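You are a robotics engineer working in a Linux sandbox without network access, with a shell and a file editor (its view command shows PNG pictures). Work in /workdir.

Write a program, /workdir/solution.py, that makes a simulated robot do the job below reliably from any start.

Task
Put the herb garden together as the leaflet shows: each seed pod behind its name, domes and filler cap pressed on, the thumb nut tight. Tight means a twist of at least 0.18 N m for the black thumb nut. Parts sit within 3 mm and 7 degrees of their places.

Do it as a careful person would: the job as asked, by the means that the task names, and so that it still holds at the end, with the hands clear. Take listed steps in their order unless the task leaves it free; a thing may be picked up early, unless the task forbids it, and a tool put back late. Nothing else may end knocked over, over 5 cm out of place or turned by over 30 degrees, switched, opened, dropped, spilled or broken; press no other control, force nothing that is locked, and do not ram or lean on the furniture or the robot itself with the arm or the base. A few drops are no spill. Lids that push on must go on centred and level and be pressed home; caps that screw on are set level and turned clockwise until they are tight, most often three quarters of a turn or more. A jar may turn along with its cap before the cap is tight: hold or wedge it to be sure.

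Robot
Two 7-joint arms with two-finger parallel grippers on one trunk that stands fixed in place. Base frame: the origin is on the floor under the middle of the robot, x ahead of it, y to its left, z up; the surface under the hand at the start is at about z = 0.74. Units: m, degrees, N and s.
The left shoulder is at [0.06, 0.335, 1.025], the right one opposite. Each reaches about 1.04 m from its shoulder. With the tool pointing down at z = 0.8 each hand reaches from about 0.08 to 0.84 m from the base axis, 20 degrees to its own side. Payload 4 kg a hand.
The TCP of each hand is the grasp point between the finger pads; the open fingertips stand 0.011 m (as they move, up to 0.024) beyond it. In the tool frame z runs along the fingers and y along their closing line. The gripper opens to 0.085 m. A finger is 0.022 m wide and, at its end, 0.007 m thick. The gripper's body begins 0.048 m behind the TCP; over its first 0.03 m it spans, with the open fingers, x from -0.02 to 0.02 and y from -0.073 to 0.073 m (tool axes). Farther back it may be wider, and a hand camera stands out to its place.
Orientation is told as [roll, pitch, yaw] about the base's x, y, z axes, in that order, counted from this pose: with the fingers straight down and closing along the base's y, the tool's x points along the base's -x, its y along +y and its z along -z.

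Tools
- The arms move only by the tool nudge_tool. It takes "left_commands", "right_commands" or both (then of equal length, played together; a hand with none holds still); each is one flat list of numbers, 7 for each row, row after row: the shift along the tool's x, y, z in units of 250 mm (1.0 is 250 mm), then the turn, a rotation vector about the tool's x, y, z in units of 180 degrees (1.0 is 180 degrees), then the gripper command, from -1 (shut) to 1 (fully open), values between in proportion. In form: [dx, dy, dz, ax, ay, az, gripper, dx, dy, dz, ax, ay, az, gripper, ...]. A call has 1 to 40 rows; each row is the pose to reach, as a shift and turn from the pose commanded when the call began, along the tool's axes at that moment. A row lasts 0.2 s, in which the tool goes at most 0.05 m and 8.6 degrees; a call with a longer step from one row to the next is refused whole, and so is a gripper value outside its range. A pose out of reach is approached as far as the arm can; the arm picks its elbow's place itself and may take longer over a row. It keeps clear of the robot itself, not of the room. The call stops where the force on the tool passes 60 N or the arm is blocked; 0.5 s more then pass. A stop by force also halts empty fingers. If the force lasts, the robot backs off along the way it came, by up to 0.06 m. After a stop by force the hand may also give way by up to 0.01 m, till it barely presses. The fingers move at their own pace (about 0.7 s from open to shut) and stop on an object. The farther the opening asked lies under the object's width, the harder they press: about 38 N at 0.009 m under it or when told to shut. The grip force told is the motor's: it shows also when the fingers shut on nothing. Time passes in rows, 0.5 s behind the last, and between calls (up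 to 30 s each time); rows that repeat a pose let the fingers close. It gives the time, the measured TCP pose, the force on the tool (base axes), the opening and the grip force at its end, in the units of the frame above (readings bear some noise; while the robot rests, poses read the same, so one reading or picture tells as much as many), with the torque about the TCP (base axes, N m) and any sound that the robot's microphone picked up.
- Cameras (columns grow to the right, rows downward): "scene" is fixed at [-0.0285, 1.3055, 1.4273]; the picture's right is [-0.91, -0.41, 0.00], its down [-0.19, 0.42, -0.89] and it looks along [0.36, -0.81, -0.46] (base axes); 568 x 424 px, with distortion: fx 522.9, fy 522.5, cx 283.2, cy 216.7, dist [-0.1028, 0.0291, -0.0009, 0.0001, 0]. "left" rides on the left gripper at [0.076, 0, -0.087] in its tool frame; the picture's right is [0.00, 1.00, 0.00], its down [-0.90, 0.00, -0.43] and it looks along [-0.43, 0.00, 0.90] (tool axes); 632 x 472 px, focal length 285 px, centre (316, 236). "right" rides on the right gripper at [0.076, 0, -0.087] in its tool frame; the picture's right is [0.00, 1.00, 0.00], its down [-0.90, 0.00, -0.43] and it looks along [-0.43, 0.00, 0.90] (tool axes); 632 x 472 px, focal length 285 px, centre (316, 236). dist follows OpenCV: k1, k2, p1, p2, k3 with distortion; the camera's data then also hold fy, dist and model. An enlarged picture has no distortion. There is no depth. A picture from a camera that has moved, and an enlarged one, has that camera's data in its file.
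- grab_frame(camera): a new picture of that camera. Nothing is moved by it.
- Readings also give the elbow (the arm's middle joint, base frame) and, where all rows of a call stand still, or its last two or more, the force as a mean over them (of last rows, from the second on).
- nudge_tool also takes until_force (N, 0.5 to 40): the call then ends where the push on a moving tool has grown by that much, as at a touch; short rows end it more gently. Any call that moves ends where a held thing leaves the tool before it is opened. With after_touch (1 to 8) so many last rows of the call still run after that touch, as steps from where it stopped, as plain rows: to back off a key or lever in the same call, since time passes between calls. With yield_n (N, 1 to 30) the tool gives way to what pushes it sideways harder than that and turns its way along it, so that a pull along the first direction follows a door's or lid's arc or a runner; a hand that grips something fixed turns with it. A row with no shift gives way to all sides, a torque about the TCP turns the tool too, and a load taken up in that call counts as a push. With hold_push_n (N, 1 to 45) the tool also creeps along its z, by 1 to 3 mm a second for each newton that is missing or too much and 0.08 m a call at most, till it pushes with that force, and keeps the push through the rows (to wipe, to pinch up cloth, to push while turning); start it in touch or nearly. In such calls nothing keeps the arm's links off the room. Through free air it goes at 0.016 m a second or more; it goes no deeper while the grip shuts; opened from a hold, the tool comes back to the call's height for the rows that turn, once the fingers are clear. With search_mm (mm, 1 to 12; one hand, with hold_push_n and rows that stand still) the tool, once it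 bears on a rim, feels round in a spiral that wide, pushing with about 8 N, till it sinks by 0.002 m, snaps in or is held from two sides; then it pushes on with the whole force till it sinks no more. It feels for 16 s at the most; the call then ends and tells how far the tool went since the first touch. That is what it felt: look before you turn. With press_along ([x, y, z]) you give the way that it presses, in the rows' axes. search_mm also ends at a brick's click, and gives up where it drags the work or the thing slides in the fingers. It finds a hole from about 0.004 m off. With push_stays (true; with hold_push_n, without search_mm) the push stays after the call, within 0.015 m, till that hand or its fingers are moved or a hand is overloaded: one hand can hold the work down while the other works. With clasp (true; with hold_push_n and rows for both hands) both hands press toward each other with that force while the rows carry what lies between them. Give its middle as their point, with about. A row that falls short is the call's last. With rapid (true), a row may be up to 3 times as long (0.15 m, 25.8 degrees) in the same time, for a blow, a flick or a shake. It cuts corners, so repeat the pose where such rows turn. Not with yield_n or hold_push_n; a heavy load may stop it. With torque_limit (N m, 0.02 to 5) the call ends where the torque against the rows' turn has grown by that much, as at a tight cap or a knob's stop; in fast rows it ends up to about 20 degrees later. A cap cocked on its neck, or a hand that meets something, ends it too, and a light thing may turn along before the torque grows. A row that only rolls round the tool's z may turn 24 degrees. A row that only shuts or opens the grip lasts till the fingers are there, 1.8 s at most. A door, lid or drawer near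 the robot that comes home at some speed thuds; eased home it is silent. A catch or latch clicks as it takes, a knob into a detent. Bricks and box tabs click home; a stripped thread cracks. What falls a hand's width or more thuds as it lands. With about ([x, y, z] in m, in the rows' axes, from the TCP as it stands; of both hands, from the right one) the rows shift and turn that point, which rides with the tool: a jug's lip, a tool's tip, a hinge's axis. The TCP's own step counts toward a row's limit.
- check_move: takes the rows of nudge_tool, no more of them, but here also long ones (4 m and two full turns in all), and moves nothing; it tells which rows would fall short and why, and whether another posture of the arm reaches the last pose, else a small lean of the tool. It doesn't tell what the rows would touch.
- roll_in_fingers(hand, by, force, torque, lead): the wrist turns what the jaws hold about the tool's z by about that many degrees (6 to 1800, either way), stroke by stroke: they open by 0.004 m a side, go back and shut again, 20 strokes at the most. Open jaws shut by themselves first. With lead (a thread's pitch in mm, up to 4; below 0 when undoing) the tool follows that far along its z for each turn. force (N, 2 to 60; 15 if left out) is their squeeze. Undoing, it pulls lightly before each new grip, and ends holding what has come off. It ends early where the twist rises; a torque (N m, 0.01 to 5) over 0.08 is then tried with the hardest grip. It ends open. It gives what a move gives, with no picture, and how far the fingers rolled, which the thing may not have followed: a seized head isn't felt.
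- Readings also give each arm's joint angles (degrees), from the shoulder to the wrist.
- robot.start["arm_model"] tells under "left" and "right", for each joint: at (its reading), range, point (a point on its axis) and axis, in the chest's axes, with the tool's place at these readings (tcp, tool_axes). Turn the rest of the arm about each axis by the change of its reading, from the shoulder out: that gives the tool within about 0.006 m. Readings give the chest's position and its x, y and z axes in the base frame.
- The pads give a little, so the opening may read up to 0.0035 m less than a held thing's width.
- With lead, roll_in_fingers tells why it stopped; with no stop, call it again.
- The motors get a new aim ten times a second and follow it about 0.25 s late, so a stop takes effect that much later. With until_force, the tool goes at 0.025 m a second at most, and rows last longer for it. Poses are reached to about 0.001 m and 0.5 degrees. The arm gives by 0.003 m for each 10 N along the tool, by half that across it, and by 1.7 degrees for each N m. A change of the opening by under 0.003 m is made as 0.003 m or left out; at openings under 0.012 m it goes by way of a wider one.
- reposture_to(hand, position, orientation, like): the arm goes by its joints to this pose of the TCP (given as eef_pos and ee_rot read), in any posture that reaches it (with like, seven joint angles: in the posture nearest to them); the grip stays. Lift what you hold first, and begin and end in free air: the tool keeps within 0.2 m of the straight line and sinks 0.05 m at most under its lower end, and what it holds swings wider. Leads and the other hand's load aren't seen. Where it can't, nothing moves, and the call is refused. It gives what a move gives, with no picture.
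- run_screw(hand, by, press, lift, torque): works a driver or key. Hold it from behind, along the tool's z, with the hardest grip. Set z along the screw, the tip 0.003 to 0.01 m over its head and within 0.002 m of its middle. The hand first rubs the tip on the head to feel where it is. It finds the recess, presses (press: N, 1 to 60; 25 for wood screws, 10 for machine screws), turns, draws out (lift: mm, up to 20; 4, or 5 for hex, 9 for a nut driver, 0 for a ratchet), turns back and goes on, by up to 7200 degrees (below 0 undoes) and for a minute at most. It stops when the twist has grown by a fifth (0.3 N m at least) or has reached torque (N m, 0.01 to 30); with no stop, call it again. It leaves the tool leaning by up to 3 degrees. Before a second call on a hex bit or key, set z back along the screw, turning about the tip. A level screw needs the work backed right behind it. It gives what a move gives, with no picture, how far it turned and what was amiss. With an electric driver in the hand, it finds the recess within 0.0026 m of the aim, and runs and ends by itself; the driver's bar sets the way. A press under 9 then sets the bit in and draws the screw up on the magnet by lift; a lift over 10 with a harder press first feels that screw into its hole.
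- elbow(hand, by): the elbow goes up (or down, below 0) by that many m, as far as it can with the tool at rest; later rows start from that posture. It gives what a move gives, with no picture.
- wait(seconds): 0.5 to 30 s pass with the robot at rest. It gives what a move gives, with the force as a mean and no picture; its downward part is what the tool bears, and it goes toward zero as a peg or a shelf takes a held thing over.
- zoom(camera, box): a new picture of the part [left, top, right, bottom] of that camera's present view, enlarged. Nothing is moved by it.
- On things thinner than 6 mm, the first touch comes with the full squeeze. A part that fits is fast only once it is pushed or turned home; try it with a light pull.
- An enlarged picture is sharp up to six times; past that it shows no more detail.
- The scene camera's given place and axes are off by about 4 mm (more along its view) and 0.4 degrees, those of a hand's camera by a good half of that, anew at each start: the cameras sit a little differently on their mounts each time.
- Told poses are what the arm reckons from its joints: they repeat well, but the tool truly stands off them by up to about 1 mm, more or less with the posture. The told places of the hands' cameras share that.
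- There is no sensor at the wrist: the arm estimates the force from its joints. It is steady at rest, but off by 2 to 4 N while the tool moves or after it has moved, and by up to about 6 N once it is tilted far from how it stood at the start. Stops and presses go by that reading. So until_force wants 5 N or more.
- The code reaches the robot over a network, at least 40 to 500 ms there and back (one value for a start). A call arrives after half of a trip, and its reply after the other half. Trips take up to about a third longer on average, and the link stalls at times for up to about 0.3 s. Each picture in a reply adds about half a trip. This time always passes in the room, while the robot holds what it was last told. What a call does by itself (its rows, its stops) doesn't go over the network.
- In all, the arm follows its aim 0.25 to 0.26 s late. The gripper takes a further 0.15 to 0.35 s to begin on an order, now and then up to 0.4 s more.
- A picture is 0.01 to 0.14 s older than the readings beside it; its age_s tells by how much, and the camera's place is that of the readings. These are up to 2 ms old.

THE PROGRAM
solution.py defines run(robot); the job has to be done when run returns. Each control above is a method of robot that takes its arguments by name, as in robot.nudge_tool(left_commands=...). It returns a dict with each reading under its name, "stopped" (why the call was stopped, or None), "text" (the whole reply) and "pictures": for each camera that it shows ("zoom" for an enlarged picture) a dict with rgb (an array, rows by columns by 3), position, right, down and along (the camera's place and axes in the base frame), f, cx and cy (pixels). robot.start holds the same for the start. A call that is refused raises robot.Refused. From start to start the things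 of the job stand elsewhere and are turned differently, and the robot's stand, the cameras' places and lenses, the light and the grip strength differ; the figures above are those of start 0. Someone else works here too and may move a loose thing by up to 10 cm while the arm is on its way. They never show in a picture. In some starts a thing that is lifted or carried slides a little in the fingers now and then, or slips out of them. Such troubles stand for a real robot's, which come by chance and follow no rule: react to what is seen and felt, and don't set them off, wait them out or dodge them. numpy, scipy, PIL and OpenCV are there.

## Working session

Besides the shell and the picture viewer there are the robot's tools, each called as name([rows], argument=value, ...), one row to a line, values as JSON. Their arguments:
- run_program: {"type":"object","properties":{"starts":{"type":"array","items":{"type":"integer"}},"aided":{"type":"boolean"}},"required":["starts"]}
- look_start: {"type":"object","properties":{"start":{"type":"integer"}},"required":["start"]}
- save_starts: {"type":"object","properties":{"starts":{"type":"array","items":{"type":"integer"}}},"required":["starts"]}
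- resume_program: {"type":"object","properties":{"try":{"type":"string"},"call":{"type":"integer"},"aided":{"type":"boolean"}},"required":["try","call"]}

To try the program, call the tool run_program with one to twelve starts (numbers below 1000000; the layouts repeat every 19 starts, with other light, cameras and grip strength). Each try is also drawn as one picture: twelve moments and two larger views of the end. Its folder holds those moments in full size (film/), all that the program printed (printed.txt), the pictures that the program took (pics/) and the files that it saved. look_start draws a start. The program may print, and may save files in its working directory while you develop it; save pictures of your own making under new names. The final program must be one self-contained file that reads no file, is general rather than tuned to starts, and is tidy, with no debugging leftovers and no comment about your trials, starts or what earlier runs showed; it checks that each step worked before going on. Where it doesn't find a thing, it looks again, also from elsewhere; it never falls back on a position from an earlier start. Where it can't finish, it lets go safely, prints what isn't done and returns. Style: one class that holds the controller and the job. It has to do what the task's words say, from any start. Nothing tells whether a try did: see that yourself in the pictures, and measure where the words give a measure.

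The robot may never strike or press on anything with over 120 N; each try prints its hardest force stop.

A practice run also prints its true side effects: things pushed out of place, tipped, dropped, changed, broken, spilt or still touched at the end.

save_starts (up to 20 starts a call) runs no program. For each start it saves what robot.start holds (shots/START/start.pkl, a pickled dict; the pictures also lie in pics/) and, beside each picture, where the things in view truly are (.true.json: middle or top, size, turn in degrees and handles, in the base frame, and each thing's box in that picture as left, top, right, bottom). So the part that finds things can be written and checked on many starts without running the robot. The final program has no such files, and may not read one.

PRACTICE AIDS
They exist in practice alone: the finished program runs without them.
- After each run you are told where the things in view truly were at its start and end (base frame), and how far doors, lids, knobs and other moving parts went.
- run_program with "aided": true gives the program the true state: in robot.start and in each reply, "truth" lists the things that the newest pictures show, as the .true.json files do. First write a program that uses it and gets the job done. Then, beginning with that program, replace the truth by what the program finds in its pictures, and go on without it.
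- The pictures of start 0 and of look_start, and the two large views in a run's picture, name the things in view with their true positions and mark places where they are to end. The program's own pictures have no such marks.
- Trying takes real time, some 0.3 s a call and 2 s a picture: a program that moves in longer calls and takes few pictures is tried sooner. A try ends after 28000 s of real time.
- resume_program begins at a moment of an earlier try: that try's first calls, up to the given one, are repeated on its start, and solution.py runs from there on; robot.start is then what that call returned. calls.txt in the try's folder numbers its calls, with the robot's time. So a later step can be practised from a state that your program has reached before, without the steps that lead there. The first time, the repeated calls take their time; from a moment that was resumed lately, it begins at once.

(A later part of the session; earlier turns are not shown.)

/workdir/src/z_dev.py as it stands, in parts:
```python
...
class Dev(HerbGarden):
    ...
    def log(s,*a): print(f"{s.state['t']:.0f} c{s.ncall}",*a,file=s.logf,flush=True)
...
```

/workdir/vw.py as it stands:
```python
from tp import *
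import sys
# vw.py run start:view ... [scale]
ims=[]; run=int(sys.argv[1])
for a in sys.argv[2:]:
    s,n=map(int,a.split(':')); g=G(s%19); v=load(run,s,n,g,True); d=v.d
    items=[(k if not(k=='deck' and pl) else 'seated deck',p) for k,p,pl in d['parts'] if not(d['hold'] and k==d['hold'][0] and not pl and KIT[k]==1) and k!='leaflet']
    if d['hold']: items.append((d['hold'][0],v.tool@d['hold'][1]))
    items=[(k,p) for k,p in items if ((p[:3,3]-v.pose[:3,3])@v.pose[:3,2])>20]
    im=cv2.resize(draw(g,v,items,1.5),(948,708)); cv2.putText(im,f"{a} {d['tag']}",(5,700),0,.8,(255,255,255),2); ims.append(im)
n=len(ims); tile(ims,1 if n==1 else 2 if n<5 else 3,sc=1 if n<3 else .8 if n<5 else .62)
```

```bash
cd /workdir && grep -v '^[0-9]* c[0-9]* view' runs/014_start9/log.txt | sed 's/F \[[^,]*, [^,]*, \([^]]*\)\]/Fz \1/; s/the force on the tool changed.*/TOUCH/' | awk '/plan_pick/{k++} k==1||k==2||k==6||k==10||k>=14' | grep -v ' aim \| pick \| insert ' | cut -c1-170
```

```text
71 c33 plan_pick ('deck', ('right', 270, 0, 30, 2.1)) (0s)
82 c34   . r 21  [308.4, -1.2, 850.5] [-0.1, 0.2, -154.8] Fz 0.4 Tz 0.07 g 30.0 0.1 q7 8.2  
83 c35   . r 5  [297.5, -1.0, 852.5] [0.0, 0.2, 168.6] Fz 0.2 Tz 0.01 g 30.0 0.1 q7 -23.2  
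83 c36 locate ('deck', True, [297.8, -0.2, 740.0, 0.0, -0.0, -101.4], 'err[-0.2, 0.8, 0.0] yaw-101.0 tilt0') (0s)
85 c37   . r 4  [298.0, -1.0, 801.9] [0.1, 0.1, 168.7] Fz 1.0 Tz -0.02 g 30.0 0.1 q7 -17.6  
87 c38   . r 7 {'until_force': 6} [298.5, 0.3, 776.1] [-0.1, -0.4, 168.6] Fz 1.9 Tz 0.07 g 30.0 0.1 q7 -14.7  
88 c39   . r 1  [298.1, 0.4, 776.1] [-0.1, -0.4, 168.6] Fz 1.8 Tz 0.1 g 14.0 42.3 q7 -14.8  
91 c40   . r 10  [430.8, -52.3, 998.7] [-0.2, -0.2, -179.0] Fz -1.5 Tz 0.04 g 14.0 42.9 q7 -7.9  
91 c41 locate_held ([0.2, 0.1, 35.4, -179.5, 0.3, 89.9], 'err[-0.2, 0.7, 0.3] yaw-89.0 tilt0') (0s)
91 c41 locate_base ('trough', [477.8, -51.9, 740.0, -0.0, -0.0, -89.1], 'err[1.3, 0.3, -0.0] yaw-89.0 tilt0') (0s)
93 c42   . r 6  [478.4, -52.8, 852.1] [0.0, -0.4, -179.4] Fz -1.0 Tz -0.07 g 14.0 43.2 q7 1.8  
95 c43   . r 4 {'until_force': 6} [478.2, -51.6, 847.6] [-0.2, -0.7, -179.4] Fz -1.0 Tz -0.11 g 14.0 43.0 q7 1.8 stopped in row 4 (right hand): TOUCH
107 c44   . r 2 {'hold_push_n': 10, 'search_mm': 4} [477.4, -50.9, 839.2] [-0.1, 1.9, -179.4] Fz 2.6 Tz -0.23 g 14.0 43.0 q7 1.3 stopped in row 2 (right hand): it sank an
108 c45   . r 2 {'until_force': 6} [477.4, -50.9, 839.1] [-0.1, 1.9, -179.3] Fz 5.4 Tz 0.06 g 14.0 43.0 q7 1.4  
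108 c45 draw_near  (0s)
110 c46   . r 1  [477.3, -51.0, 839.1] [-0.1, 1.9, -179.3] Fz 0.2 Tz -0.04 g 22.4 0.1 q7 1.4  
111 c47   . r 2  [478.1, -51.1, 882.2] [-0.1, 1.9, -179.3] Fz -1.0 Tz -0.16 g 22.4 0.0 q7 -1.5  
111 c48 inspect ('deck', 'err[-0.2, -0.9, 0.0] yaw-89.0 tilt0') (5s)
111 c48 install deck ================ (123s)
111 c48 plan_pick ('basket', ('right', 105, 0, 63, 0.7)) (0s)
115 c49   . r 14  [266.8, -560.8, 851.1] [-0.1, -0.2, 104.8] Fz 0.3 Tz -0.19 g 63.7 0.2 q7 22.3  
115 c50 locate ('basket', True, [268.7, -559.7, 740.0, 0.0, 0.0, 0.0], 'err[0.7, 1.3, -0.0] yaw29.0 tilt0') (0s)
117 c51   . r 3  [268.6, -559.9, 821.8] [0.3, 0.1, 105.3] Fz 0.9 Tz 0.07 g 63.7 0.0 q7 27.7  
118 c52   . r 5 {'until_force': 6} [269.6, -559.9, 806.0] [-0.1, -0.2, 104.8] Fz 0.9 Tz 0.02 g 63.7 0.0 q7 30.5  
120 c53   . r 1  [269.2, -559.4, 806.1] [-0.3, 0.1, 104.9] Fz 0.3 Tz 0.05 g 45.1 16.7 q7 31.2  
125 c54   . r 21  [421.4, 50.6, 900.9] [-0.4, -0.1, -164.2] Fz 0.6 Tz -0.02 g 45.1 16.4 q7 0.8  
125 c55 locate_held ([0.1, 0.3, 66.5, -179.7, -0.4, -75.1], 'err[-0.4, -0.2, -0.6] yaw121.0 tilt0') (0s)
125 c55 locate_base ('deck', [477.2, -51.0, 804.0, -0.0, 0.0, -89.2], 'err[-0.8, -0.0, -0.0] yaw-89.0 tilt0') (0s)
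127 c56   . r 4  [467.2, 64.4, 881.9] [-0.2, 0.6, -164.2] Fz 2.1 Tz -0.02 g 45.1 16.8 q7 0.5  
130 c57   . r 11 {'until_force': 6} [466.3, 63.9, 835.9] [-0.4, 0.4, -164.6] Fz 3.2 Tz 0.09 g 45.1 16.1 q7 2.5 stopped in row 11 (right hand): TOUCH
131 c58   . r 1  [466.3, 63.9, 835.9] [-0.4, 0.4, -164.6] Fz 2.8 Tz 0.09 g 54.8 0.1 q7 2.5  
132 c59   . r 2  [466.3, 63.9, 881.5] [-0.4, 0.5, -164.6] Fz -1.3 Tz -0.11 g 54.8 0.1 q7 0.2  
132 c60 inspect ('basket', 'err[0.7, 0.9, 0.0] yaw121.0 tilt0') (5s)
132 c60 install basket ================ (69s)
195 c96 plan_pick ('basil', ('right', 240, 0, 46, 0.6)) (0s)
197 c97   . r 5  [381.8, -324.9, 850.2] [-0.2, 0.3, -119.9] Fz 0.1 Tz 0.0 g 45.9 0.0 q7 85.8  
197 c98 locate ('basil', True, [381.1, -323.4, 740.0, -0.0, 0.0, 0.0], 'err[0.1, 0.6, 0.0] yaw-123.0 tilt0') (0s)
199 c99   . r 3  [381.9, -323.7, 824.0] [0.2, -0.3, -119.8] Fz 1.9 Tz 0.01 g 45.9 0.0 q7 89.8  
200 c100   . r 5 {'until_force': 6} [380.8, -323.3, 805.7] [-0.3, 0.2, -120.3] Fz 2.3 Tz 0.07 g 45.9 0.0 q7 93.1  
202 c101   . r 1  [380.8, -323.3, 805.8] [-0.3, 0.2, -120.3] Fz 2.4 Tz 0.06 g 29.7 16.3 q7 93.0  
206 c102   . r 17  [480.0, 18.4, 909.3] [0.0, 0.1, -74.3] Fz 0.8 Tz -0.05 g 29.7 20.4 q7 79.8  
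206 c103 locate_held ([-1.0, 0.1, 66.1, 179.4, -0.1, 59.7], 'err[-0.8, -0.3, 0.2] yaw-77.0 tilt1') (0s)
206 c103 locate_base ('deck', [476.7, -51.1, 804.0, -0.0, 0.0, -89.1], 'err[-0.3, -0.1, -0.0] yaw-89.0 tilt0') (0s)
208 c104   . r 6  [467.1, 65.5, 896.9] [-0.4, 0.6, -74.4] Fz 1.2 Tz 0.03 g 29.7 20.6 q7 75.6  
211 c105   . r 11 {'until_force': 6} [466.8, 64.5, 851.9] [-0.4, 0.6, -74.4] Fz 5.5 Tz -0.06 g 29.7 20.2 q7 76.5  
212 c106   . r 1  [466.7, 64.4, 849.7] [-0.4, 0.6, -74.4] Fz 1.4 Tz -0.13 g 38.3 0.0 q7 76.6  
214 c107   . r 2  [466.8, 64.6, 894.9] [-0.4, 0.6, -74.4] Fz -0.7 Tz -0.05 g 38.3 0.0 q7 75.8  
214 c108 inspect ('basil', 'err[-0.1, 0.8, 0.0] yaw-77.0 tilt0') (3s)
214 c108 install basil ================ (46s)
278 c145 plan_pick ('dome', ('right', 180, -8, 70, 11.0)) (4s)
287 c146   . l 18  [400.8, 518.4, 1072.1] [-0.3, -0.1, 140.1] Fz -1.0 Tz 0.13 g 38.3 0.1 q7 55.2  
290 c147   . r 7  [258.4, -475.3, 846.3] [0.1, -8.1, -179.9] Fz 0.4 Tz -0.17 g 70.5 0.0 q7 63.1  
290 c148 locate ('dome', True, [257.8, -473.7, 740.0, 0.0, 0.0, 0.0], 'err[1.8, 1.3, -0.0] yaw-77.0 tilt0') (0s)
292 c149   . r 4  [259.5, -473.1, 801.3] [-0.3, -8.1, 179.7] Fz 1.4 Tz -0.07 g 70.5 0.1 q7 70.9  
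294 c150   . r 8 {'until_force': 6} [257.8, -474.2, 768.9] [0.4, -8.0, -179.9] Fz 0.9 Tz 0.01 g 70.5 0.1 q7 77.1  
295 c151   . r 1  [257.9, -474.1, 769.2] [0.3, -7.9, -179.9] Fz 1.3 Tz 0.01 g 54.0 16.5 q7 77.1  
301 c152   . r 19  [456.0, 16.2, 889.4] [0.5, -7.9, -103.9] Fz 0.5 Tz 0.01 g 54.0 17.0 q7 48.2  
301 c153 locate_held ([2.3, 0.7, 28.9, -179.7, 7.9, 0.1], 'err[0.5, 0.4, 0.4] yaw-1.0 tilt0') (0s)
301 c153 locate_base ('deck', [477.4, -50.7, 804.0, -0.0, 0.0, -89.0], 'err[0.4, 0.3, 0.0] yaw-89.0 tilt0') (0s)
303 c154   . r 7  [466.5, 66.7, 860.0] [0.1, -7.6, -103.9] Fz 1.1 Tz -0.05 g 54.0 15.9 q7 44.2  
305 c155   . r 4 {'until_force': 6} [467.7, 67.6, 849.5] [0.4, -8.3, -104.0] Fz 1.9 Tz 0.02 g 54.0 15.6 q7 44.5 stopped in row 4 (right hand): TOUCH
307 c156   . r 8 {'hold_push_n': 22} [468.6, 68.5, 840.5] [0.5, -7.9, -104.0] Fz 17.1 Tz 0.1 g 53.7 17.4 q7 44.5  
309 c157   . r 1  [468.6, 68.5, 840.5] [0.4, -8.0, -104.0] Fz 1.2 Tz -0.03 g 62.1 0.0 q7 44.4  
310 c158   . r 2  [467.2, 66.9, 883.5] [0.5, -7.9, -104.0] Fz 1.1 Tz 0.06 g 62.1 0.1 q7 43.6  
312 c159   . r 1  [467.3, 66.7, 883.2] [0.5, -8.0, -104.0] Fz 0.8 Tz 0.08 g 11.9 0.1 q7 43.6  
313 c160   . r 4 {'until_force': 6} [468.0, 65.2, 880.2] [-0.1, 0.1, -104.0] Fz 6.0 Tz 0.11 g 11.9 0.1 q7 48.2  
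316 c161   . r 12 {'hold_push_n': 45} [468.9, 65.5, 878.7] [0.0, 0.4, -103.9] Fz 45.2 Tz 0.13 g 12.7 3.6 q7 48.3  ['heard: snap']
316 c161 press_home  (29s)
317 c162   . r 2  [467.4, 65.8, 895.6] [-0.2, 0.0, -103.9] Fz -1.3 Tz 0.09 g 11.9 0.0 q7 47.2  
317 c163 inspect ('dome', 'err[-0.5, -0.9, 0.0] yaw0.0 tilt0') (7s)
317 c163 install dome ================ (173s)
446 c208 plan_pick ('cap', ('right', 300, -8, 44, 9.0)) (21s)
470 c209   . r 16  [380.9, 230.4, 852.4] [0.0, -8.2, -60.3] Fz 1.4 Tz 0.22 g 44.0 0.1 q7 60.8  
470 c210 locate ('cap', True, [381.3, 228.3, 740.0, 0.0, -0.0, -0.0], '') (0s)
472 c211   . r 5  [380.2, 230.3, 797.1] [0.0, -8.2, -59.8] Fz 0.3 Tz 0.14 g 44.0 0.0 q7 60.7  
474 c212   . r 5 {'until_force': 6} [380.4, 230.0, 776.3] [0.0, -8.2, -59.8] Fz 0.9 Tz 0.04 g 44.0 0.1 q7 60.6  
476 c213   . r 1  [380.0, 230.2, 776.6] [-0.2, -7.7, -59.8] Fz -1.0 Tz 0.09 g 26.7 20.5 q7 60.8  
481 c214   . r 24  [462.7, -133.8, 911.9] [-0.4, -7.4, -178.7] Fz -0.8 Tz -0.11 g 26.7 21.0 q7 0.6  
481 c215 locate_held ([3.3, -0.5, 36.7, -173.2, -3.7, 120.0], '') (0s)
481 c215 locate_base ('deck', [477.2, -49.3, 804.0, -0.0, 0.0, -88.9], 'err[0.2, 0.7, 0.0] yaw-89.0 tilt0') (0s)
484 c216   . r 6  [515.1, -132.2, 851.7] [0.0, -7.6, -178.8] Fz 1.0 Tz 0.12 g 26.7 20.8 q7 3.6  
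486 c217   . r 4 {'until_force': 6} [513.6, -132.7, 839.0] [0.1, -7.7, -178.7] Fz 2.6 Tz -0.02 g 26.7 20.9 q7 4.0 stopped in row 4 (right hand): TOUCH
488 c218   . r 8 {'hold_push_n': 22} [514.9, -132.5, 835.0] [0.0, -7.5, -178.7] Fz 20.9 Tz 0.23 g 26.7 20.5 q7 4.2  ['heard: snap']
489 c219   . r 1  [514.7, -132.6, 835.0] [-0.1, -7.4, -178.7] Fz 0.4 Tz 0.17 g 35.6 0.0 q7 4.1  
490 c220   . r 3  [514.6, -132.2, 886.3] [-0.3, -7.8, -178.7] Fz -1.8 Tz 0.09 g 35.6 0.0 q7 1.8  
490 c221 inspect ('cap', '') (3s)
490 c221 install cap ================ (113s)
490 c221 plan_pick ('dipstick', ('left', 195, -8, 38, 7.3)) (19s)
514 c222   . r 13  [400.5, -518.9, 1070.2] [0.1, 0.0, 130.4] Fz -0.2 Tz 0.07 g 35.6 0.2 q7 -2.4  
518 c223   . l 14  [606.2, 145.8, 862.5] [0.0, -7.9, -165.0] Fz -1.5 Tz 0.19 g 38.3 0.1 q7 -44.4  
518 c224 locate ('dipstick', True, [604.1, 144.5, 740.0, 0.0, 0.0, -0.0], 'err[1.1, -0.5, 0.5] yaw-52.0 tilt0') (0s)
520 c225   . l 3  [605.6, 145.5, 844.0] [0.0, -7.9, -165.0] Fz -1.2 Tz 0.07 g 38.3 0.1 q7 -44.5  
522 c226   . l 7 {'until_force': 6} [605.6, 144.9, 817.8] [0.0, -7.9, -165.0] Fz -1.5 Tz 0.13 g 38.3 0.0 q7 -44.7  
523 c227   . l 1  [605.6, 144.9, 817.9] [0.0, -7.9, -165.0] Fz -1.5 Tz 0.13 g 21.9 21.0 q7 -44.7  
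526 c228   . l 11  [463.5, 33.7, 953.4] [0.0, -8.4, -178.8] Fz -1.8 Tz 0.12 g 21.9 21.1 q7 -49.9  
526 c229 locate_held ([8.6, -0.1, 77.4, -177.8, 7.6, 15.1], 'err[-0.0, -0.4, -0.9] yaw-66.0 tilt1') (0s)
526 c229 locate_base ('deck', [477.7, -51.2, 804.0, -0.0, 0.0, -88.9], 'err[0.7, -1.2, 0.0] yaw-89.0 tilt0') (0s)
528 c230   . l 6  [515.2, 32.7, 892.5] [0.1, -7.7, -178.8] Fz 0.8 Tz 0.2 g 21.9 20.8 q7 -47.6  
532 c231   . l 13 {'until_force': 6} [514.5, 32.3, 837.9] [0.1, -7.7, -178.8] Fz 0.5 Tz 0.1 g 21.9 20.9 q7 -48.2  
533 c232   . l 1  [514.5, 32.3, 837.9] [0.1, -7.7, -179.3] Fz -0.3 Tz 0.1 g 29.7 0.0 q7 -47.8  
534 c233   . l 2  [514.3, 32.4, 891.1] [0.1, -7.7, -179.3] Fz 0.0 Tz 0.21 g 29.7 0.0 q7 -46.6  
534 c234 inspect ('dipstick', 'err[0.1, 0.5, 1.5] yaw-67.0 tilt0') (5s)
534 c234 install dipstick ================ (126s)
534 c234 plan_pick ('post', ('left', 270, 0, 34, 0.4)) (0s)
536 c235   . l 5  [470.7, 197.0, 935.7] [0.3, -0.1, -179.5] Fz -1.8 Tz 0.17 g 33.5 0.1 q7 -35.4  
536 c236 locate ('post', True, [520.6, 194.4, 746.0, 0.0, -0.0, -94.4], 'err[0.6, -0.6, 0.5] yaw-90.0 tilt0') (0s)
538 c237   . l 5  [520.1, 194.7, 957.3] [0.0, 0.0, 175.4] Fz 0.1 Tz 0.0 g 33.5 0.2 q7 -29.3  
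542 c238   . l 15 {'until_force': 6} [521.2, 194.1, 890.8] [0.0, -0.1, 175.4] Fz 0.7 Tz 0.12 g 33.5 0.1 q7 -31.8  
544 c239   . l 1  [521.2, 194.2, 891.0] [-0.1, -0.1, 175.4] Fz 1.0 Tz 0.12 g 18.1 42.8 q7 -31.9  
548 c240   . l 16  [507.6, -50.8, 998.5] [0.0, -0.1, -178.6] Fz -1.5 Tz 0.19 g 18.1 42.6 q7 -54.9  
548 c241 locate_held ([-0.4, 0.3, 144.8, -179.8, -0.2, 89.8], 'err[-0.2, -0.4, 0.2] yaw-89.0 tilt0') (0s)
548 c241 locate_base ('trough', [477.9, -52.1, 740.0, -0.0, 0.0, -88.9], 'err[0.4, -0.7, 0.0] yaw-89.0 tilt0') (0s)
550 c242   . l 4  [558.0, -50.2, 962.2] [0.0, 0.0, -179.2] Fz 0.2 Tz 0.11 g 18.1 42.7 q7 -49.9  
552 c243   . l 11 {'until_force': 6} [556.9, -49.8, 914.9] [0.3, -0.4, -179.2] Fz 3.3 Tz 0.19 g 18.1 43.2 q7 -50.9  
554 c244   . l 1  [557.1, -49.8, 913.3] [0.3, -0.4, -179.2] Fz -0.7 Tz 0.12 g 25.9 0.0 q7 -51.0  
555 c245   . l 3  [556.3, -49.5, 989.8] [0.3, -0.3, -179.2] Fz -1.2 Tz 0.0 g 25.9 0.0 q7 -49.1  
555 c246 inspect ('post', 'err[0.4, -0.5, -0.5] yaw-89.0 tilt0') (8s)
555 c246 install post ================ (93s)
555 c246 plan_pick ('hood', ('left', 270, 0, 40, 2.7)) (0s)
560 c247   . l 19  [361.1, 427.7, 853.7] [-0.1, 0.1, -82.7] Fz 0.1 Tz 0.11 g 40.0 0.1 q7 -84.6  
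560 c248 locate ('hood', True, [364.0, 424.8, 740.0, 0.0, -0.0, 7.9], 'err[2.0, -0.2, -0.0] yaw7.0 tilt0') (0s)
562 c249   . l 5  [363.6, 428.9, 790.2] [0.0, 0.1, -82.2] Fz -0.5 Tz 0.1 g 40.0 0.0 q7 -86.7  
564 c250   . l 6 {'until_force': 6} [363.2, 428.5, 767.1] [0.0, 0.1, -82.3] Fz -0.9 Tz 0.11 g 40.0 0.0 q7 -87.1  
565 c251   . l 1  [363.2, 428.5, 767.3] [0.0, 0.2, -82.2] Fz -1.2 Tz 0.2 g 24.0 42.1 q7 -87.2  
569 c252   . l 18  [470.5, -50.9, 989.5] [0.2, 0.4, -178.8] Fz -2.2 Tz 0.07 g 24.0 42.6 q7 -59.0  
569 c253 locate_held ([-3.6, 1.0, 26.7, 179.3, 0.2, 90.3], 'err[0.2, -1.0, -0.2] yaw-89.0 tilt0') (0s)
569 c254 locate_base ('post', [556.4, -50.6, 770.0, -0.0, 0.0, -88.6], 'err[0.4, -0.6, -0.5] yaw-89.0 tilt0') (0s)
572 c255   . l 6  [513.1, -50.3, 983.5] [-0.1, 0.6, -178.2] Fz -1.7 Tz 0.05 g 24.0 42.9 q7 -56.3  
574 c256   . l 9 {'until_force': 6} [514.9, -51.3, 966.4] [-0.2, 0.9, -178.1] Fz -1.1 Tz 0.16 g 24.0 42.8 q7 -56.8 stopped in row 7 (left hand): TOUCH
588 c257   . l 2 {'hold_push_n': 10, 'search_mm': 4} [509.4, -53.7, 945.3] [-0.6, 3.1, -178.2] Fz 0.3 Tz 0.18 g 24.0 42.9 q7 -58.9 stopped in row 2 (left hand): it sank a
589 c258   . l 2 {'until_force': 6} [509.6, -53.6, 945.3] [-0.6, 3.1, -178.2] Fz 0.2 Tz 0.18 g 24.0 42.6 q7 -58.9  
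590 c259   . l 1  [509.6, -53.5, 944.1] [-0.6, 3.1, -178.2] Fz -0.1 Tz 0.09 g 32.1 0.0 q7 -58.9  
591 c260   . l 2  [510.0, -53.2, 989.3] [-0.6, 3.2, -178.2] Fz -0.3 Tz 0.12 g 32.1 0.1 q7 -57.0  
591 c261 inspect ('hood', 'err[3.4, 1.3, 3.0] yaw-89.0 tilt4') (4s)
591 c261 install hood ================ (170s)
591 c261 plan_pick ('nut', ('right', 225, 0, 46, 2.5)) (1s)
597 c262   . l 15  [399.2, 519.4, 1070.4] [-0.1, 0.1, -107.7] Fz -0.1 Tz 0.03 g 32.1 0.0 q7 -45.0  
603 c263   . r 21  [272.3, 248.3, 854.5] [0.1, -0.2, -135.0] Fz 0.0 Tz 0.1 g 45.6 0.1 q7 -15.7  
603 c264 locate ('nut', True, [273.1, 249.4, 740.0, -0.0, -0.0, -0.0], '') (0s)
605 c265   . r 5  [273.4, 249.3, 787.4] [0.0, 0.3, -135.0] Fz 1.0 Tz 0.18 g 45.6 0.0 q7 -15.0  
607 c266   . r 5 {'until_force': 6} [272.6, 249.1, 767.6] [0.1, -0.2, -135.0] Fz 0.2 Tz 0.11 g 45.6 0.1 q7 -14.2  
609 c267   . r 1  [272.6, 249.5, 768.3] [0.1, -0.2, -135.0] Fz 1.9 Tz 0.08 g 29.7 16.8 q7 -14.2  
615 c268   . r 27  [618.0, -86.8, 987.4] [0.5, 0.0, -30.3] Fz 1.0 Tz 0.2 g 29.7 16.4 q7 125.6  
615 c269 locate_held ([-1.1, 0.5, 28.6, -179.8, 0.1, 45.0], '') (0s)
615 c270 locate_base ('hood', [506.7, -53.5, 920.1, 0.2, 0.0, -88.5], 'err[-0.4, -0.5, 3.1] yaw-89.0 tilt4') (0s)
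618 c271   . r 6  [550.5, -51.9, 984.1] [0.0, 0.0, -29.8] Fz 0.1 Tz 0.02 g 29.7 16.8 q7 120.2  
619 c272   . r 4 {'until_force': 6} [551.4, -52.1, 974.7] [0.1, -0.6, -29.8] Fz 3.8 Tz 0.04 g 29.7 17.1 q7 119.9  
626 c273   . r 13 {'hold_push_n': 5} [552.0, -52.5, 973.3] [-0.5, -0.1, 75.1] Fz 6.0 Tz 0.12 g 29.7 16.5 q7 -111.9  
628 c274   . r 1  [552.0, -52.5, 973.3] [-0.5, 0.0, 75.1] Fz 1.3 Tz 0.1 g 42.4 0.1 q7 -112.0  
633 c275   . r 12  [551.7, -53.2, 969.7] [-0.3, -0.6, -14.9] Fz -1.2 Tz 0.04 g 42.4 0.1 q7 102.7  
634 c276   . r 1  [551.5, -52.6, 970.5] [-0.3, -0.6, -14.9] Fz 1.5 Tz 0.03 g 29.7 16.2 q7 102.7  
641 c277   . r 12 {'torque_limit': 0.2} [551.7, -52.4, 969.4] [-0.3, 0.1, 75.2] Fz -1.1 Tz 0.13 g 29.7 20.9 q7 -103.3  
643 c278   . r 1  [551.7, -52.4, 969.5] [-0.3, 0.1, 75.3] Fz -1.5 Tz 0.11 g 42.4 0.1 q7 -103.3  
647 c279   . r 12  [551.9, -52.2, 969.8] [-0.2, -0.5, -14.9] Fz -1.1 Tz 0.03 g 42.4 0.1 q7 104.9  
648 c280   . r 1  [552.1, -52.1, 969.3] [-0.3, -0.5, -15.0] Fz 0.3 Tz 0.11 g 29.7 16.2 q7 104.9  
653 c281   . r 12 {'torque_limit': 0.2} [551.4, -52.6, 968.5] [-0.3, 0.2, 74.8] Fz -1.1 Tz 0.07 g 29.7 20.9 q7 -105.4  
654 c282   . r 1  [551.5, -52.5, 968.5] [-0.3, 0.2, 74.8] Fz -0.9 Tz 0.1 g 42.4 0.1 q7 -105.4  
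659 c283   . r 12  [551.7, -52.5, 968.7] [0.0, -0.6, -14.9] Fz -1.1 Tz 0.17 g 42.4 0.1 q7 103.9  
660 c284   . r 1  [551.6, -52.3, 968.6] [0.0, -0.6, -15.0] Fz -1.1 Tz 0.16 g 29.7 16.4 q7 103.9  
665 c285   . r 12 {'torque_limit': 0.2} [551.2, -52.6, 967.6] [-0.4, 0.1, 75.0] Fz -0.9 Tz 0.17 g 29.7 15.6 q7 -103.5  
666 c286   . r 1  [551.4, -52.7, 967.7] [-0.4, 0.1, 74.8] Fz 0.3 Tz 0.16 g 42.4 0.0 q7 -103.7  
671 c287   . r 12  [551.4, -52.8, 967.1] [-0.1, -0.7, -14.6] Fz -0.4 Tz 0.08 g 42.4 0.1 q7 104.7  
672 c288   . r 1  [551.6, -52.5, 967.6] [-0.1, -0.6, -14.7] Fz 0.3 Tz 0.16 g 29.7 16.3 q7 104.7  
677 c289   . r 12 {'torque_limit': 0.2} [551.7, -53.2, 966.6] [-0.3, 0.0, 75.3] Fz -1.2 Tz 0.13 g 29.7 21.3 q7 -104.5  
679 c290   . r 1  [551.6, -53.1, 966.6] [-0.3, 0.0, 75.4] Fz -1.1 Tz 0.09 g 42.4 0.0 q7 -104.5  
683 c291   . r 12  [551.7, -52.5, 967.3] [0.1, -0.5, -15.0] Fz -0.7 Tz 0.09 g 42.4 0.0 q7 103.9  
684 c292   . r 1  [551.6, -52.4, 967.0] [0.0, -0.5, -15.1] Fz -0.3 Tz 0.08 g 29.7 16.3 q7 103.8  
691 c293   . r 12 {'torque_limit': 0.2} [551.6, -52.3, 966.0] [-0.3, 0.2, 74.8] Fz 1.9 Tz 0.06 g 29.7 16.2 q7 -103.0  
692 c294   . r 1  [551.5, -52.3, 966.0] [-0.3, 0.2, 74.8] Fz 1.6 Tz 0.08 g 42.4 0.1 q7 -103.0  
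697 c295   . r 12  [551.9, -52.6, 966.5] [0.0, -0.6, -14.7] Fz -0.9 Tz 0.07 g 42.4 0.0 q7 106.3  
698 c296   . r 1  [552.1, -52.7, 966.2] [0.0, -0.6, -14.8] Fz -0.5 Tz 0.01 g 29.7 16.1 q7 106.2  
704 c297   . r 12 {'torque_limit': 0.2} [552.0, -52.5, 965.3] [-0.5, 0.1, 116.4] Fz -0.3 Tz 0.13 g 29.7 16.1 q7 -74.9 stopped in row 11 (right hand): the torque grew by t
706 c298   . r 1  [552.0, -52.6, 965.3] [-0.5, 0.1, 116.8] Fz 0.1 Tz 0.18 g 29.7 41.1 q7 -74.6  
706 c299   . r 2  [552.0, -52.4, 965.3] [-0.5, 0.0, 111.7] Fz -1.2 Tz 0.2 g 29.7 41.1 q7 -79.2  
708 c300   . r 2  [552.0, -52.3, 965.3] [-0.5, -0.1, 106.7] Fz -0.1 Tz 0.12 g 29.7 41.5 q7 -83.7  
709 c301   . r 2  [551.9, -52.2, 965.3] [-0.4, -0.2, 101.9] Fz 0.0 Tz 0.21 g 29.7 41.6 q7 -88.1  
710 c302   . r 2  [552.0, -52.2, 965.3] [-0.4, -0.3, 97.0] Fz 0.3 Tz 0.03 g 29.7 41.0 q7 -92.5  
711 c303   . r 2  [552.0, -52.3, 965.2] [-0.3, -0.4, 91.8] Fz 0.0 Tz 0.23 g 29.7 41.0 q7 -97.1  
712 c304   . r 2  [551.9, -51.7, 965.3] [-0.4, -0.3, 87.0] Fz 0.3 Tz -0.03 g 29.7 40.9 q7 -101.6  
713 c305   . r 2  [552.2, -51.8, 965.3] [-0.2, -0.5, 82.0] Fz 0.0 Tz 0.18 g 29.7 41.1 q7 -106.1  
714 c306   . r 1  [552.1, -51.8, 965.2] [-0.4, -0.3, 81.5] Fz -0.2 Tz 0.08 g 42.1 0.0 q7 -106.6  
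719 c307   . r 11  [552.5, -52.2, 966.1] [0.5, -0.3, -14.6] Fz -1.0 Tz 0.08 g 42.1 0.0 q7 106.3  
720 c308   . r 1  [552.4, -52.3, 965.5] [0.5, -0.3, -14.8] Fz -0.3 Tz 0.19 g 29.7 16.8 q7 106.2  
726 c309   . r 12 {'torque_limit': 0.2} [551.7, -52.6, 964.9] [-0.4, -0.3, 75.3] Fz -1.5 Tz 0.11 g 29.7 16.4 q7 -104.8  
727 c310   . r 1  [551.7, -52.7, 965.0] [-0.3, -0.4, 75.2] Fz -1.5 Tz 0.11 g 42.1 0.0 q7 -104.9  
732 c311   . r 12  [551.6, -53.1, 964.4] [0.6, -0.3, -15.2] Fz -0.6 Tz 0.21 g 42.1 0.1 q7 102.5  
733 c312   . r 1  [552.2, -52.2, 964.7] [0.6, -0.4, -15.3] Fz -1.7 Tz 0.16 g 29.7 16.8 q7 102.4  
734 c313   . r 12 {'torque_limit': 0.2} [552.8, -51.2, 964.4] [0.5, 0.1, -42.7] Fz -0.3 Tz 0.08 g 30.0 18.7 q7 83.4 stopped in row 3 (right hand): the torque grew by the 
735 c314   . r 1  [552.9, -50.9, 964.5] [0.4, 0.1, -42.4] Fz -0.3 Tz 0.04 g 29.7 41.3 q7 83.7  
736 c315   . r 2  [552.7, -50.7, 964.5] [0.5, 0.0, -46.7] Fz -0.8 Tz 0.47 g 29.7 40.8 q7 79.7  
737 c316   . r 2  [552.7, -50.8, 964.5] [0.5, 0.2, -51.4] Fz 0.2 Tz 0.58 g 29.7 41.2 q7 75.6  
737 c316 tighten  (942s)
738 c317   . r 1  [552.5, -51.5, 964.2] [0.5, 0.1, -52.4] Fz 0.6 Tz 0.07 g 38.9 0.1 q7 74.7  
740 c318   . r 2  [551.8, -51.5, 1009.5] [0.6, 0.2, -52.4] Fz -2.8 Tz 0.09 g 38.9 0.1 q7 76.8  
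740 c319 inspect ('nut', '') (5s)
740 c319 install nut ================ (1062s)
743 c320   . r 13  [402.0, -520.9, 1071.1] [0.3, -0.2, -118.6] Fz 0.1 Tz 0.2 g 38.9 0.1 q7 78.8  
```

View /workdir/runs/014_start9/film.png

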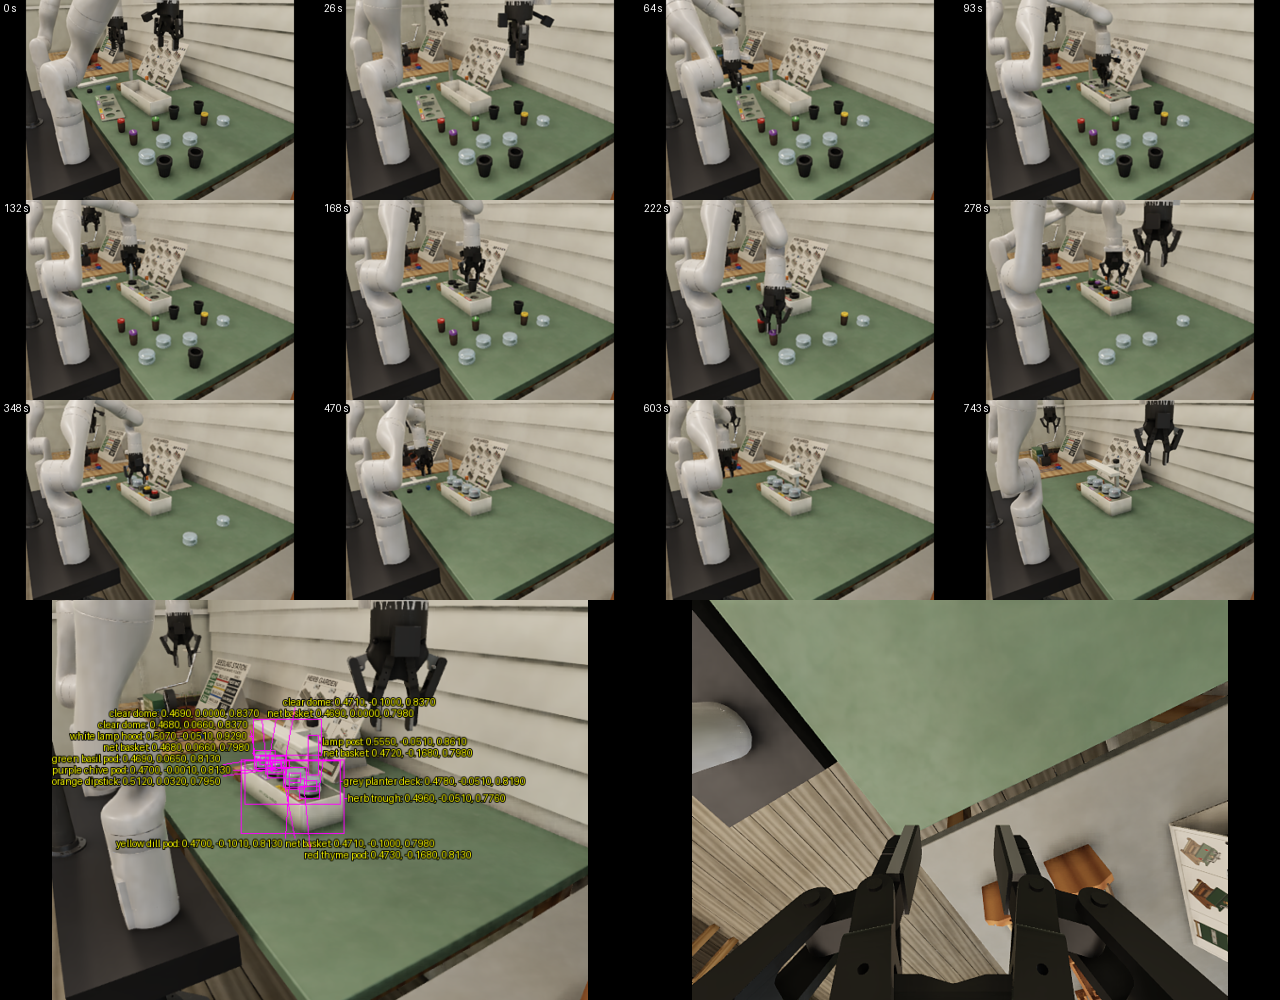

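```bash
cd /workdir && cat > lg.sh <<'EOF'
# lg.sh run start from to
awk -v a=$3 -v b=$4 '{c=substr($2,2)+0} c>=a&&c<=b' runs/$(printf %03d $1)_start$2/log.txt | sed 's/F \[\([^,]*\), \([^,]*\), \([^]]*\)\]/F \1 \2 \3/; s/stopped in row \([0-9]*\) ([a-z]* hand): /@\1 /; s/the force on the tool changed.*/TOUCH/; s/, / /g; s/ q7 [-0-9.]*//; s/ Tz [-0-9.]*//; s/until_force/uf/; s/ ([0-9]*s)$//' | tr -d "'[]{}" | grep -v 'c[0-9]* \(aim\|pick\|insert\) *$' | cut -d' ' -f2- | cut -c1-${5:-150}
EOF
grep -n 'RAISED\|====' runs/014_start0/log.txt | grep install | cut -d: -f2 | cut -c1-70 | tail -n 14
```

```text
292 c148 install thyme ================ (73s)
338 c163 install dome ================ (277s)
388 c181 install dome ================ (292s)
446 c200 install dome ================ (252s)
489 c218 install RAISED Setback('the right hand was stopped
512 c236 install RAISED Setback('no dome was found')
578 c271 install RAISED Setback('the left hand was stopped
606 c290 install RAISED Setback('no cap was found')
649 c314 install RAISED Setback('the dipstick cannot be brought to its
722 c350 install dipstick ================ (120s)
741 c362 install post ================ (116s)
764 c375 install hood ================ (121s)
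971 c491 install RAISED Setback('the nut did not get tight')
1022 c526 install RAISED Setback('no nut was found')
```

```bash
cd /workdir && sh lg.sh 14 0 207 218; echo; sh lg.sh 14 0 260 271; echo; sh lg.sh 14 0 304 314; echo; sh lg.sh 14 0 351 375
```

```text
c207 view 53 right aim
c207 locate_held (2.1 0.1 28.9 -179.9 -0.1 74.9 err12.6 -110.3 40.9 yaw-44.0 tilt0)
c207 locate_base (deck 474.1 97.6 804.0 -0.0 0.0 -90.0 err0.1 1.6 0.0 yaw-90.0 tilt0)
c208   . r 7  466.5 -21.2 859.5 0.0 0.1 -75.3 F -0.2 1.8 0.9 g 54.8 18.1  
c209   . r 4 uf: 6 466.6 -19.6 853.9 0.0 0.1 -74.8 F -1.3 3.1 2.5 g 54.8 18.1 @4 TOUCH
c210   . r 2 hold_push_n: 10 search_mm: 4 465.1 -20.7 848.4 0.1 -0.6 -75.0 F 0.0 -0.5 1.2 g 54.8 18.0 @2 it sank and bears again or is held from two s
c211   . r 2 uf: 6 465.3 -20.3 848.4 0.1 -0.5 -75.1 F -0.9 0.0 2.9 g 54.8 18.1 @2 TOUCH
c212   . r 8 hold_push_n: 22 466.0 -19.8 847.0 0.4 -0.5 -75.1 F -4.3 -2.0 21.3 g 54.8 18.3  
c213   . r 1  466.0 -19.8 847.3 0.3 -0.5 -75.1 F -1.1 -0.1 -0.3 g 61.9 0.1  
c214   . r 2  465.0 -20.5 883.3 -0.1 -0.5 -75.1 F -1.4 0.2 0.5 g 61.9 0.0  
c215   . r 1  465.0 -20.4 883.0 -0.1 -0.5 -75.1 F -1.2 0.2 0.6 g 12.0 0.0  
c216   . r 3 uf: 6 467.0 -18.9 880.6 0.3 0.0 -75.1 F 1.7 0.0 1.0 g 12.0 0.0 @3 TOUCH
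c217   . r 12 hold_push_n: 45 466.5 -18.5 879.1 0.4 -0.2 -75.0 F -7.2 -10.0 44.8 g 10.3 8.8  heard: snap
c217 press_home 
c218   . r 2  466.5 -19.0 900.1 0.1 0.0 -75.0 F -1.4 -0.4 3.2 g 12.0 0.1 @2 the held thing left the tool; the commanded pose is now the measured one 
c218 inspect RAISED Setback(the right hand was stopped: @2 the held thing left the tool; the commanded pose is now the measured one)
c218 install RAISED Setback(the right hand was stopped: @2 the held thing left the tool; the commanded pose is now the measured one)

c260   . l 1  429.2 340.2 777.3 0.0 -7.8 -150.0 F 0.2 -0.2 1.7 g 26.4 17.2  
c261   . l 17  461.8 14.9 913.4 0.0 -7.8 -179.9 F -1.4 0.0 1.1 g 26.4 17.5  
c262 view 71 left aim
c262 locate_held (1.9 0.1 37.3 -176.1 6.7 30.2 )
c262 locate_base (deck 475.0 96.4 804.0 -0.0 0.0 -89.9 err1.0 0.4 0.0 yaw-90.0 tilt0)
c263   . l 6  512.2 13.7 851.3 0.0 -7.8 -179.9 F -0.1 -0.3 2.2 g 26.4 17.4  
c264   . l 4 uf: 6 512.2 12.9 839.5 0.0 -7.9 -179.9 F -2.0 0.4 2.5 g 26.4 17.0 @4 TOUCH
c265   . l 8 hold_push_n: 22 512.7 12.8 837.9 0.1 -7.6 -180.0 F -5.5 2.6 21.2 g 26.4 17.2  
c266   . l 1  512.7 12.7 838.2 0.1 -7.6 -180.0 F -2.3 0.3 1.1 g 35.5 0.0  
c267   . l 1  512.2 13.5 852.2 0.2 -7.6 -180.0 F 0.3 -0.3 -0.2 g 35.5 0.0  
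c268   . l 1  512.5 13.7 852.4 0.1 -7.6 -180.0 F -0.3 -1.5 0.5 g 11.5 0.0  
c269   . l 4 uf: 6 509.5 12.9 851.7 0.0 -0.5 179.9 F -1.2 -0.1 1.4 g 11.5 0.1 @4 TOUCH
c270   . l 12 hold_push_n: 45 509.4 12.2 849.8 0.2 0.0 179.9 F -9.3 9.7 43.9 g 11.5 12.8  heard: snap
c270 press_home 
c271   . l 2  509.7 12.6 868.2 0.0 -0.6 179.9 F -1.9 0.3 1.0 g 11.5 0.0 @2 the held thing left the tool; the commanded pose is now the measured one 
c271 inspect RAISED Setback(the left hand was stopped: @2 the held thing left the tool; the commanded pose is now the measured one)
c271 install RAISED Setback(the left hand was stopped: @2 the held thing left the tool; the commanded pose is now the measured one)

c304   . l 5  589.8 130.2 1100.1 0.0 20.0 158.8 F -0.7 -0.4 0.9 g 85.2 0.0  
c305 view 85 left recover
c306   . l 8  589.9 451.1 1099.9 0.3 20.1 -167.7 F -1.4 -0.8 0.0 g 85.2 0.1  
c307 view 86 left recover
c308   . l 5  420.2 499.1 1101.2 0.0 0.2 -155.5 F -1.5 -1.0 0.7 g 85.2 0.1  
c309 view 87 left recover
c309 recover 
c309 plan_pick (dipstick (left 180 -8 38 5.6))
c310   . l 13  630.9 188.4 860.8 -0.3 -8.1 -179.7 F -0.3 -1.2 1.4 g 37.9 0.0  
c311 view 88 left pick
c311 locate (dipstick True 628.7 187.1 740.0 0.0 0.0 -0.0 err0.7 0.1 0.5 yaw-150.0 tilt0)
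c312   . l 2  630.0 186.9 843.7 0.2 -8.1 179.8 F -1.8 -0.8 1.2 g 37.9 0.0  
c313   . l 7 uf: 6 630.1 187.3 816.8 0.1 -8.3 179.8 F -1.7 0.4 1.1 g 37.9 0.2  
c314   . l 1  630.1 187.3 817.0 0.1 -8.3 -179.7 F -0.7 -0.5 0.4 g 21.6 17.4  
c314 aim RAISED Setback(the dipstick cannot be brought to its place as it is held)
c314 insert RAISED Setback(the dipstick cannot be brought to its place as it is held)
c314 install RAISED Setback(the dipstick cannot be brought to its place as it is held)

c351   . l 5  520.6 348.8 936.3 0.1 0.0 179.7 F -1.5 -0.5 0.5 g 33.6 0.1  
c352 view 101 left pick
c352 locate (post True 569.9 348.0 746.0 -0.0 -0.0 -95.9 err-0.1 3.0 0.5 yaw-90.0 tilt0)
c353   . l 5  569.7 348.3 957.9 0.0 -0.1 174.4 F -0.7 -1.1 0.5 g 33.6 0.1  
c354   . l 15 uf: 6 569.2 347.9 889.9 0.0 -0.2 173.9 F -1.2 0.0 1.1 g 33.6 0.1  
c355   . l 1  570.1 347.9 890.5 0.1 -0.2 173.9 F -1.5 -0.2 1.9 g 18.0 37.8  
c356   . l 15  504.3 95.2 997.4 -0.2 0.0 179.8 F -0.7 -0.8 2.0 g 18.0 38.0  
c357 view 102 left aim
c357 locate_held (1.6 0.4 144.6 179.8 0.3 89.8 err1.1 0.5 0.3 yaw-90.0 tilt1)
c357 locate_base (trough 474.3 97.2 740.0 -0.0 0.0 -89.9 err0.8 1.2 0.0 yaw-90.0 tilt0)
c358   . l 4  550.9 97.3 961.2 -0.2 0.0 179.8 F -0.7 0.2 0.5 g 18.0 37.8  
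c359   . l 11 uf: 6 551.2 96.9 914.5 -0.2 0.0 179.8 F -1.0 -0.9 3.1 g 18.0 38.1  
c360   . l 1  551.2 97.2 912.3 -0.2 0.0 179.8 F 0.0 0.1 0.4 g 26.0 0.0  
c361   . l 3  550.5 97.3 990.3 -0.2 0.1 179.8 F -0.6 0.1 1.2 g 26.0 0.0  
c362 view 103 left inspect
c362 inspect (post err0.8 0.3 -0.5 yaw-90.0 tilt0)
c362 install post ================
c362 plan_pick (hood (left 270 0 40 0.3))
c363   . l 17  517.7 527.4 852.1 0.2 0.1 -121.5 F -1.6 -1.2 1.1 g 40.0 0.0  
c364 view 104 left pick
c364 locate (hood True 517.6 523.9 740.0 0.0 -0.0 -31.5 err0.6 -0.1 -0.0 yaw-32.0 tilt0)
c365   . l 5  520.0 527.7 791.5 -0.3 0.1 -121.5 F -1.2 -0.5 1.6 g 40.0 0.0  
c366   . l 6 uf: 6 520.3 527.2 766.7 0.1 -0.2 -121.5 F 0.1 1.2 1.5 g 40.0 0.0  
c367   . l 1  520.4 527.1 766.9 0.1 -0.2 -121.5 F 0.0 0.2 1.4 g 24.0 37.8  
c368   . l 17  465.1 97.1 986.5 0.1 -0.1 179.8 F -1.4 1.0 -0.1 g 24.0 38.2  
c369 view 105 left aim
c369 locate_held (-3.7 0.4 26.5 179.7 -0.2 90.2 err0.5 -0.4 -0.0 yaw-91.0 tilt0)
c370 view 106 left aim
c370 locate_base (post 552.4 96.8 770.0 -0.0 0.0 -89.9 err0.4 -0.2 0.5 yaw-90.0 tilt0)
c371   . l 6  509.9 96.8 983.4 -0.1 0.5 -179.5 F -0.4 -0.2 -1.0 g 24.0 37.8  
c372   . l 9 uf: 6 510.7 97.3 946.6 0.2 0.5 -180.0 F -1.6 -0.8 3.7 g 24.0 37.4  
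c373   . l 1  510.5 97.3 946.5 0.2 0.6 -180.0 F -0.4 -1.7 0.1 g 32.4 0.1  
c374   . l 2  509.7 98.0 988.8 0.4 0.1 -180.0 F -0.8 0.3 0.7 g 32.4 0.0  
c375 view 107 left inspect
c375 inspect (hood err4.4 -0.2 2.0 yaw-90.0 tilt4)
c375 install hood ================
c375 plan_pick (nut (right 255 0 46 6.1))
```

```bash
cd /workdir && sh lg.sh 14 0 379 392; sh lg.sh 14 0 393 500 | awk 'NR%9==0' | head -14;  sh lg.sh 14 0 488 494; python vw.py 14 0:101 0:110 9:64 0:106 2>&1 | tail -1; grep view runs/014_start9/log.txt | tail -n 8
```

```text
c379   . r 5  311.7 320.2 788.3 0.0 -0.1 -105.0 F -0.5 -0.7 1.5 g 46.0 0.4  
c380   . r 6 uf: 6 314.0 320.0 766.9 0.0 -0.2 -105.0 F -0.9 2.1 -0.4 g 46.0 0.2  
c381   . r 1  314.1 320.0 766.8 0.0 -0.1 -105.0 F -1.5 2.0 -0.1 g 29.5 18.1  
c382   . r 25  600.5 63.4 987.3 -0.1 -0.2 -15.0 F 0.3 -0.7 2.1 g 29.5 18.5  
c383 view 109 right aim
c383 locate_held (-1.1 0.7 27.0 -179.9 0.0 75.0 )
c384 view 110 right aim
c384 locate_base (hood 503.0 97.2 919.2 1.0 -1.6 -89.4 err0.8 0.5 1.2 yaw-90.0 tilt4)
c385   . r 6  546.7 98.3 983.1 0.2 -0.1 -15.0 F 0.2 0.9 2.2 g 29.5 18.0  
c386   . r 4 uf: 6 547.1 97.5 973.0 0.3 -0.2 -15.0 F 0.2 1.9 1.7 g 29.5 17.8  
c387   . r 13 hold_push_n: 5 549.0 97.8 971.9 -0.6 -0.2 86.8 F 1.6 1.1 4.7 g 29.5 18.2  
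c388   . r 1  549.0 97.6 971.9 -0.7 -0.2 86.8 F 0.7 1.6 0.5 g 42.0 0.0  
c389   . r 12  547.2 97.7 968.6 -0.1 0.1 -3.4 F 0.0 0.2 0.4 g 42.0 0.2  
c390   . r 1  547.2 97.5 968.9 -0.1 0.1 -3.4 F -1.3 0.6 0.2 g 29.5 18.7  
c391   . r 12 torque_limit: 0.2 547.7 98.0 968.8 0.3 0.0 -40.3 F 0.9 -0.4 0.9 g 29.5 18.4 @2 the torque grew by the amount asked; the commanded pose i
c392   . r 1  547.7 98.1 968.8 0.3 0.0 -40.3 F 0.7 -0.5 0.9 g 29.5 36.9  
c401   . r 3  548.4 98.5 968.2 0.5 0.1 -3.4 F -0.3 1.4 0.3 g 41.5 0.1  
c410   . r 2  548.9 98.3 967.8 0.8 0.6 -67.1 F -0.1 0.7 0.8 g 29.3 36.2  
c419   . r 12 torque_limit: 0.2 549.0 97.9 967.8 0.9 0.1 -18.7 F -0.1 -0.1 1.6 g 29.5 17.9 @2 the torque grew by the amount asked; the commanded pose 
c428   . r 1  548.8 98.3 967.6 0.9 0.4 -53.7 F -0.6 1.9 -0.1 g 42.0 0.1  
c437   . r 12  549.3 97.5 966.0 1.0 -0.2 -3.3 F -1.0 0.8 0.8 g 42.4 0.1  
c446   . r 2  549.7 97.8 965.4 1.1 1.1 -92.4 F 1.4 2.6 0.7 g 29.3 36.3  
c455   . r 2  550.1 98.1 965.1 1.0 1.3 -114.6 F -0.1 -2.0 -1.0 g 29.5 36.5  
c464   . r 1  550.4 98.8 964.6 -1.2 -1.0 86.9 F -0.3 1.1 4.9 g 42.4 0.1  
c473   . r 2  550.3 97.5 964.5 1.4 -0.6 -47.0 F 0.9 0.0 0.1 g 29.5 36.4  
c482   . r 1  550.9 97.2 963.6 0.8 -1.1 -3.5 F 0.9 -1.3 0.3 g 29.5 18.7  
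c491   . r 2  551.7 95.3 963.8 0.5 -0.6 -47.3 F 0.4 -0.7 2.5 g 29.3 36.7  
c498 view 113 right recover
c488   . r 2  551.6 95.5 963.9 0.6 -0.7 -32.0 F 1.7 -0.7 -0.8 g 29.3 36.7  
c489   . r 2  551.7 95.4 963.8 0.5 -0.6 -37.4 F -0.1 -0.6 1.6 g 29.3 36.4  
c490   . r 2  551.2 95.5 963.9 0.6 -0.7 -42.1 F 1.2 -0.3 1.8 g 29.3 36.4  
c491   . r 2  551.7 95.3 963.8 0.5 -0.6 -47.3 F 0.4 -0.7 2.5 g 29.3 36.7  
c491 tighten RAISED Setback(the nut did not get tight)
c491 install RAISED Setback(the nut did not get tight)
c492   . r 2  550.8 95.3 992.4 0.7 -0.7 -47.5 F 0.5 -0.7 -0.8 g 29.3 36.6  
c493   . r 14  400.3 -130.9 1099.3 -0.2 0.5 -149.0 F 2.8 0.1 -0.6 g 85.2 0.0  
c494 view 111 right recover
560 c248 view 64 left pick
569 c253 view 65 left aim
569 c254 view 66 left aim
591 c261 view 67 left inspect
603 c264 view 68 right pick
615 c269 view 69 right aim
615 c270 view 70 right aim
740 c319 view 71 right inspect
```

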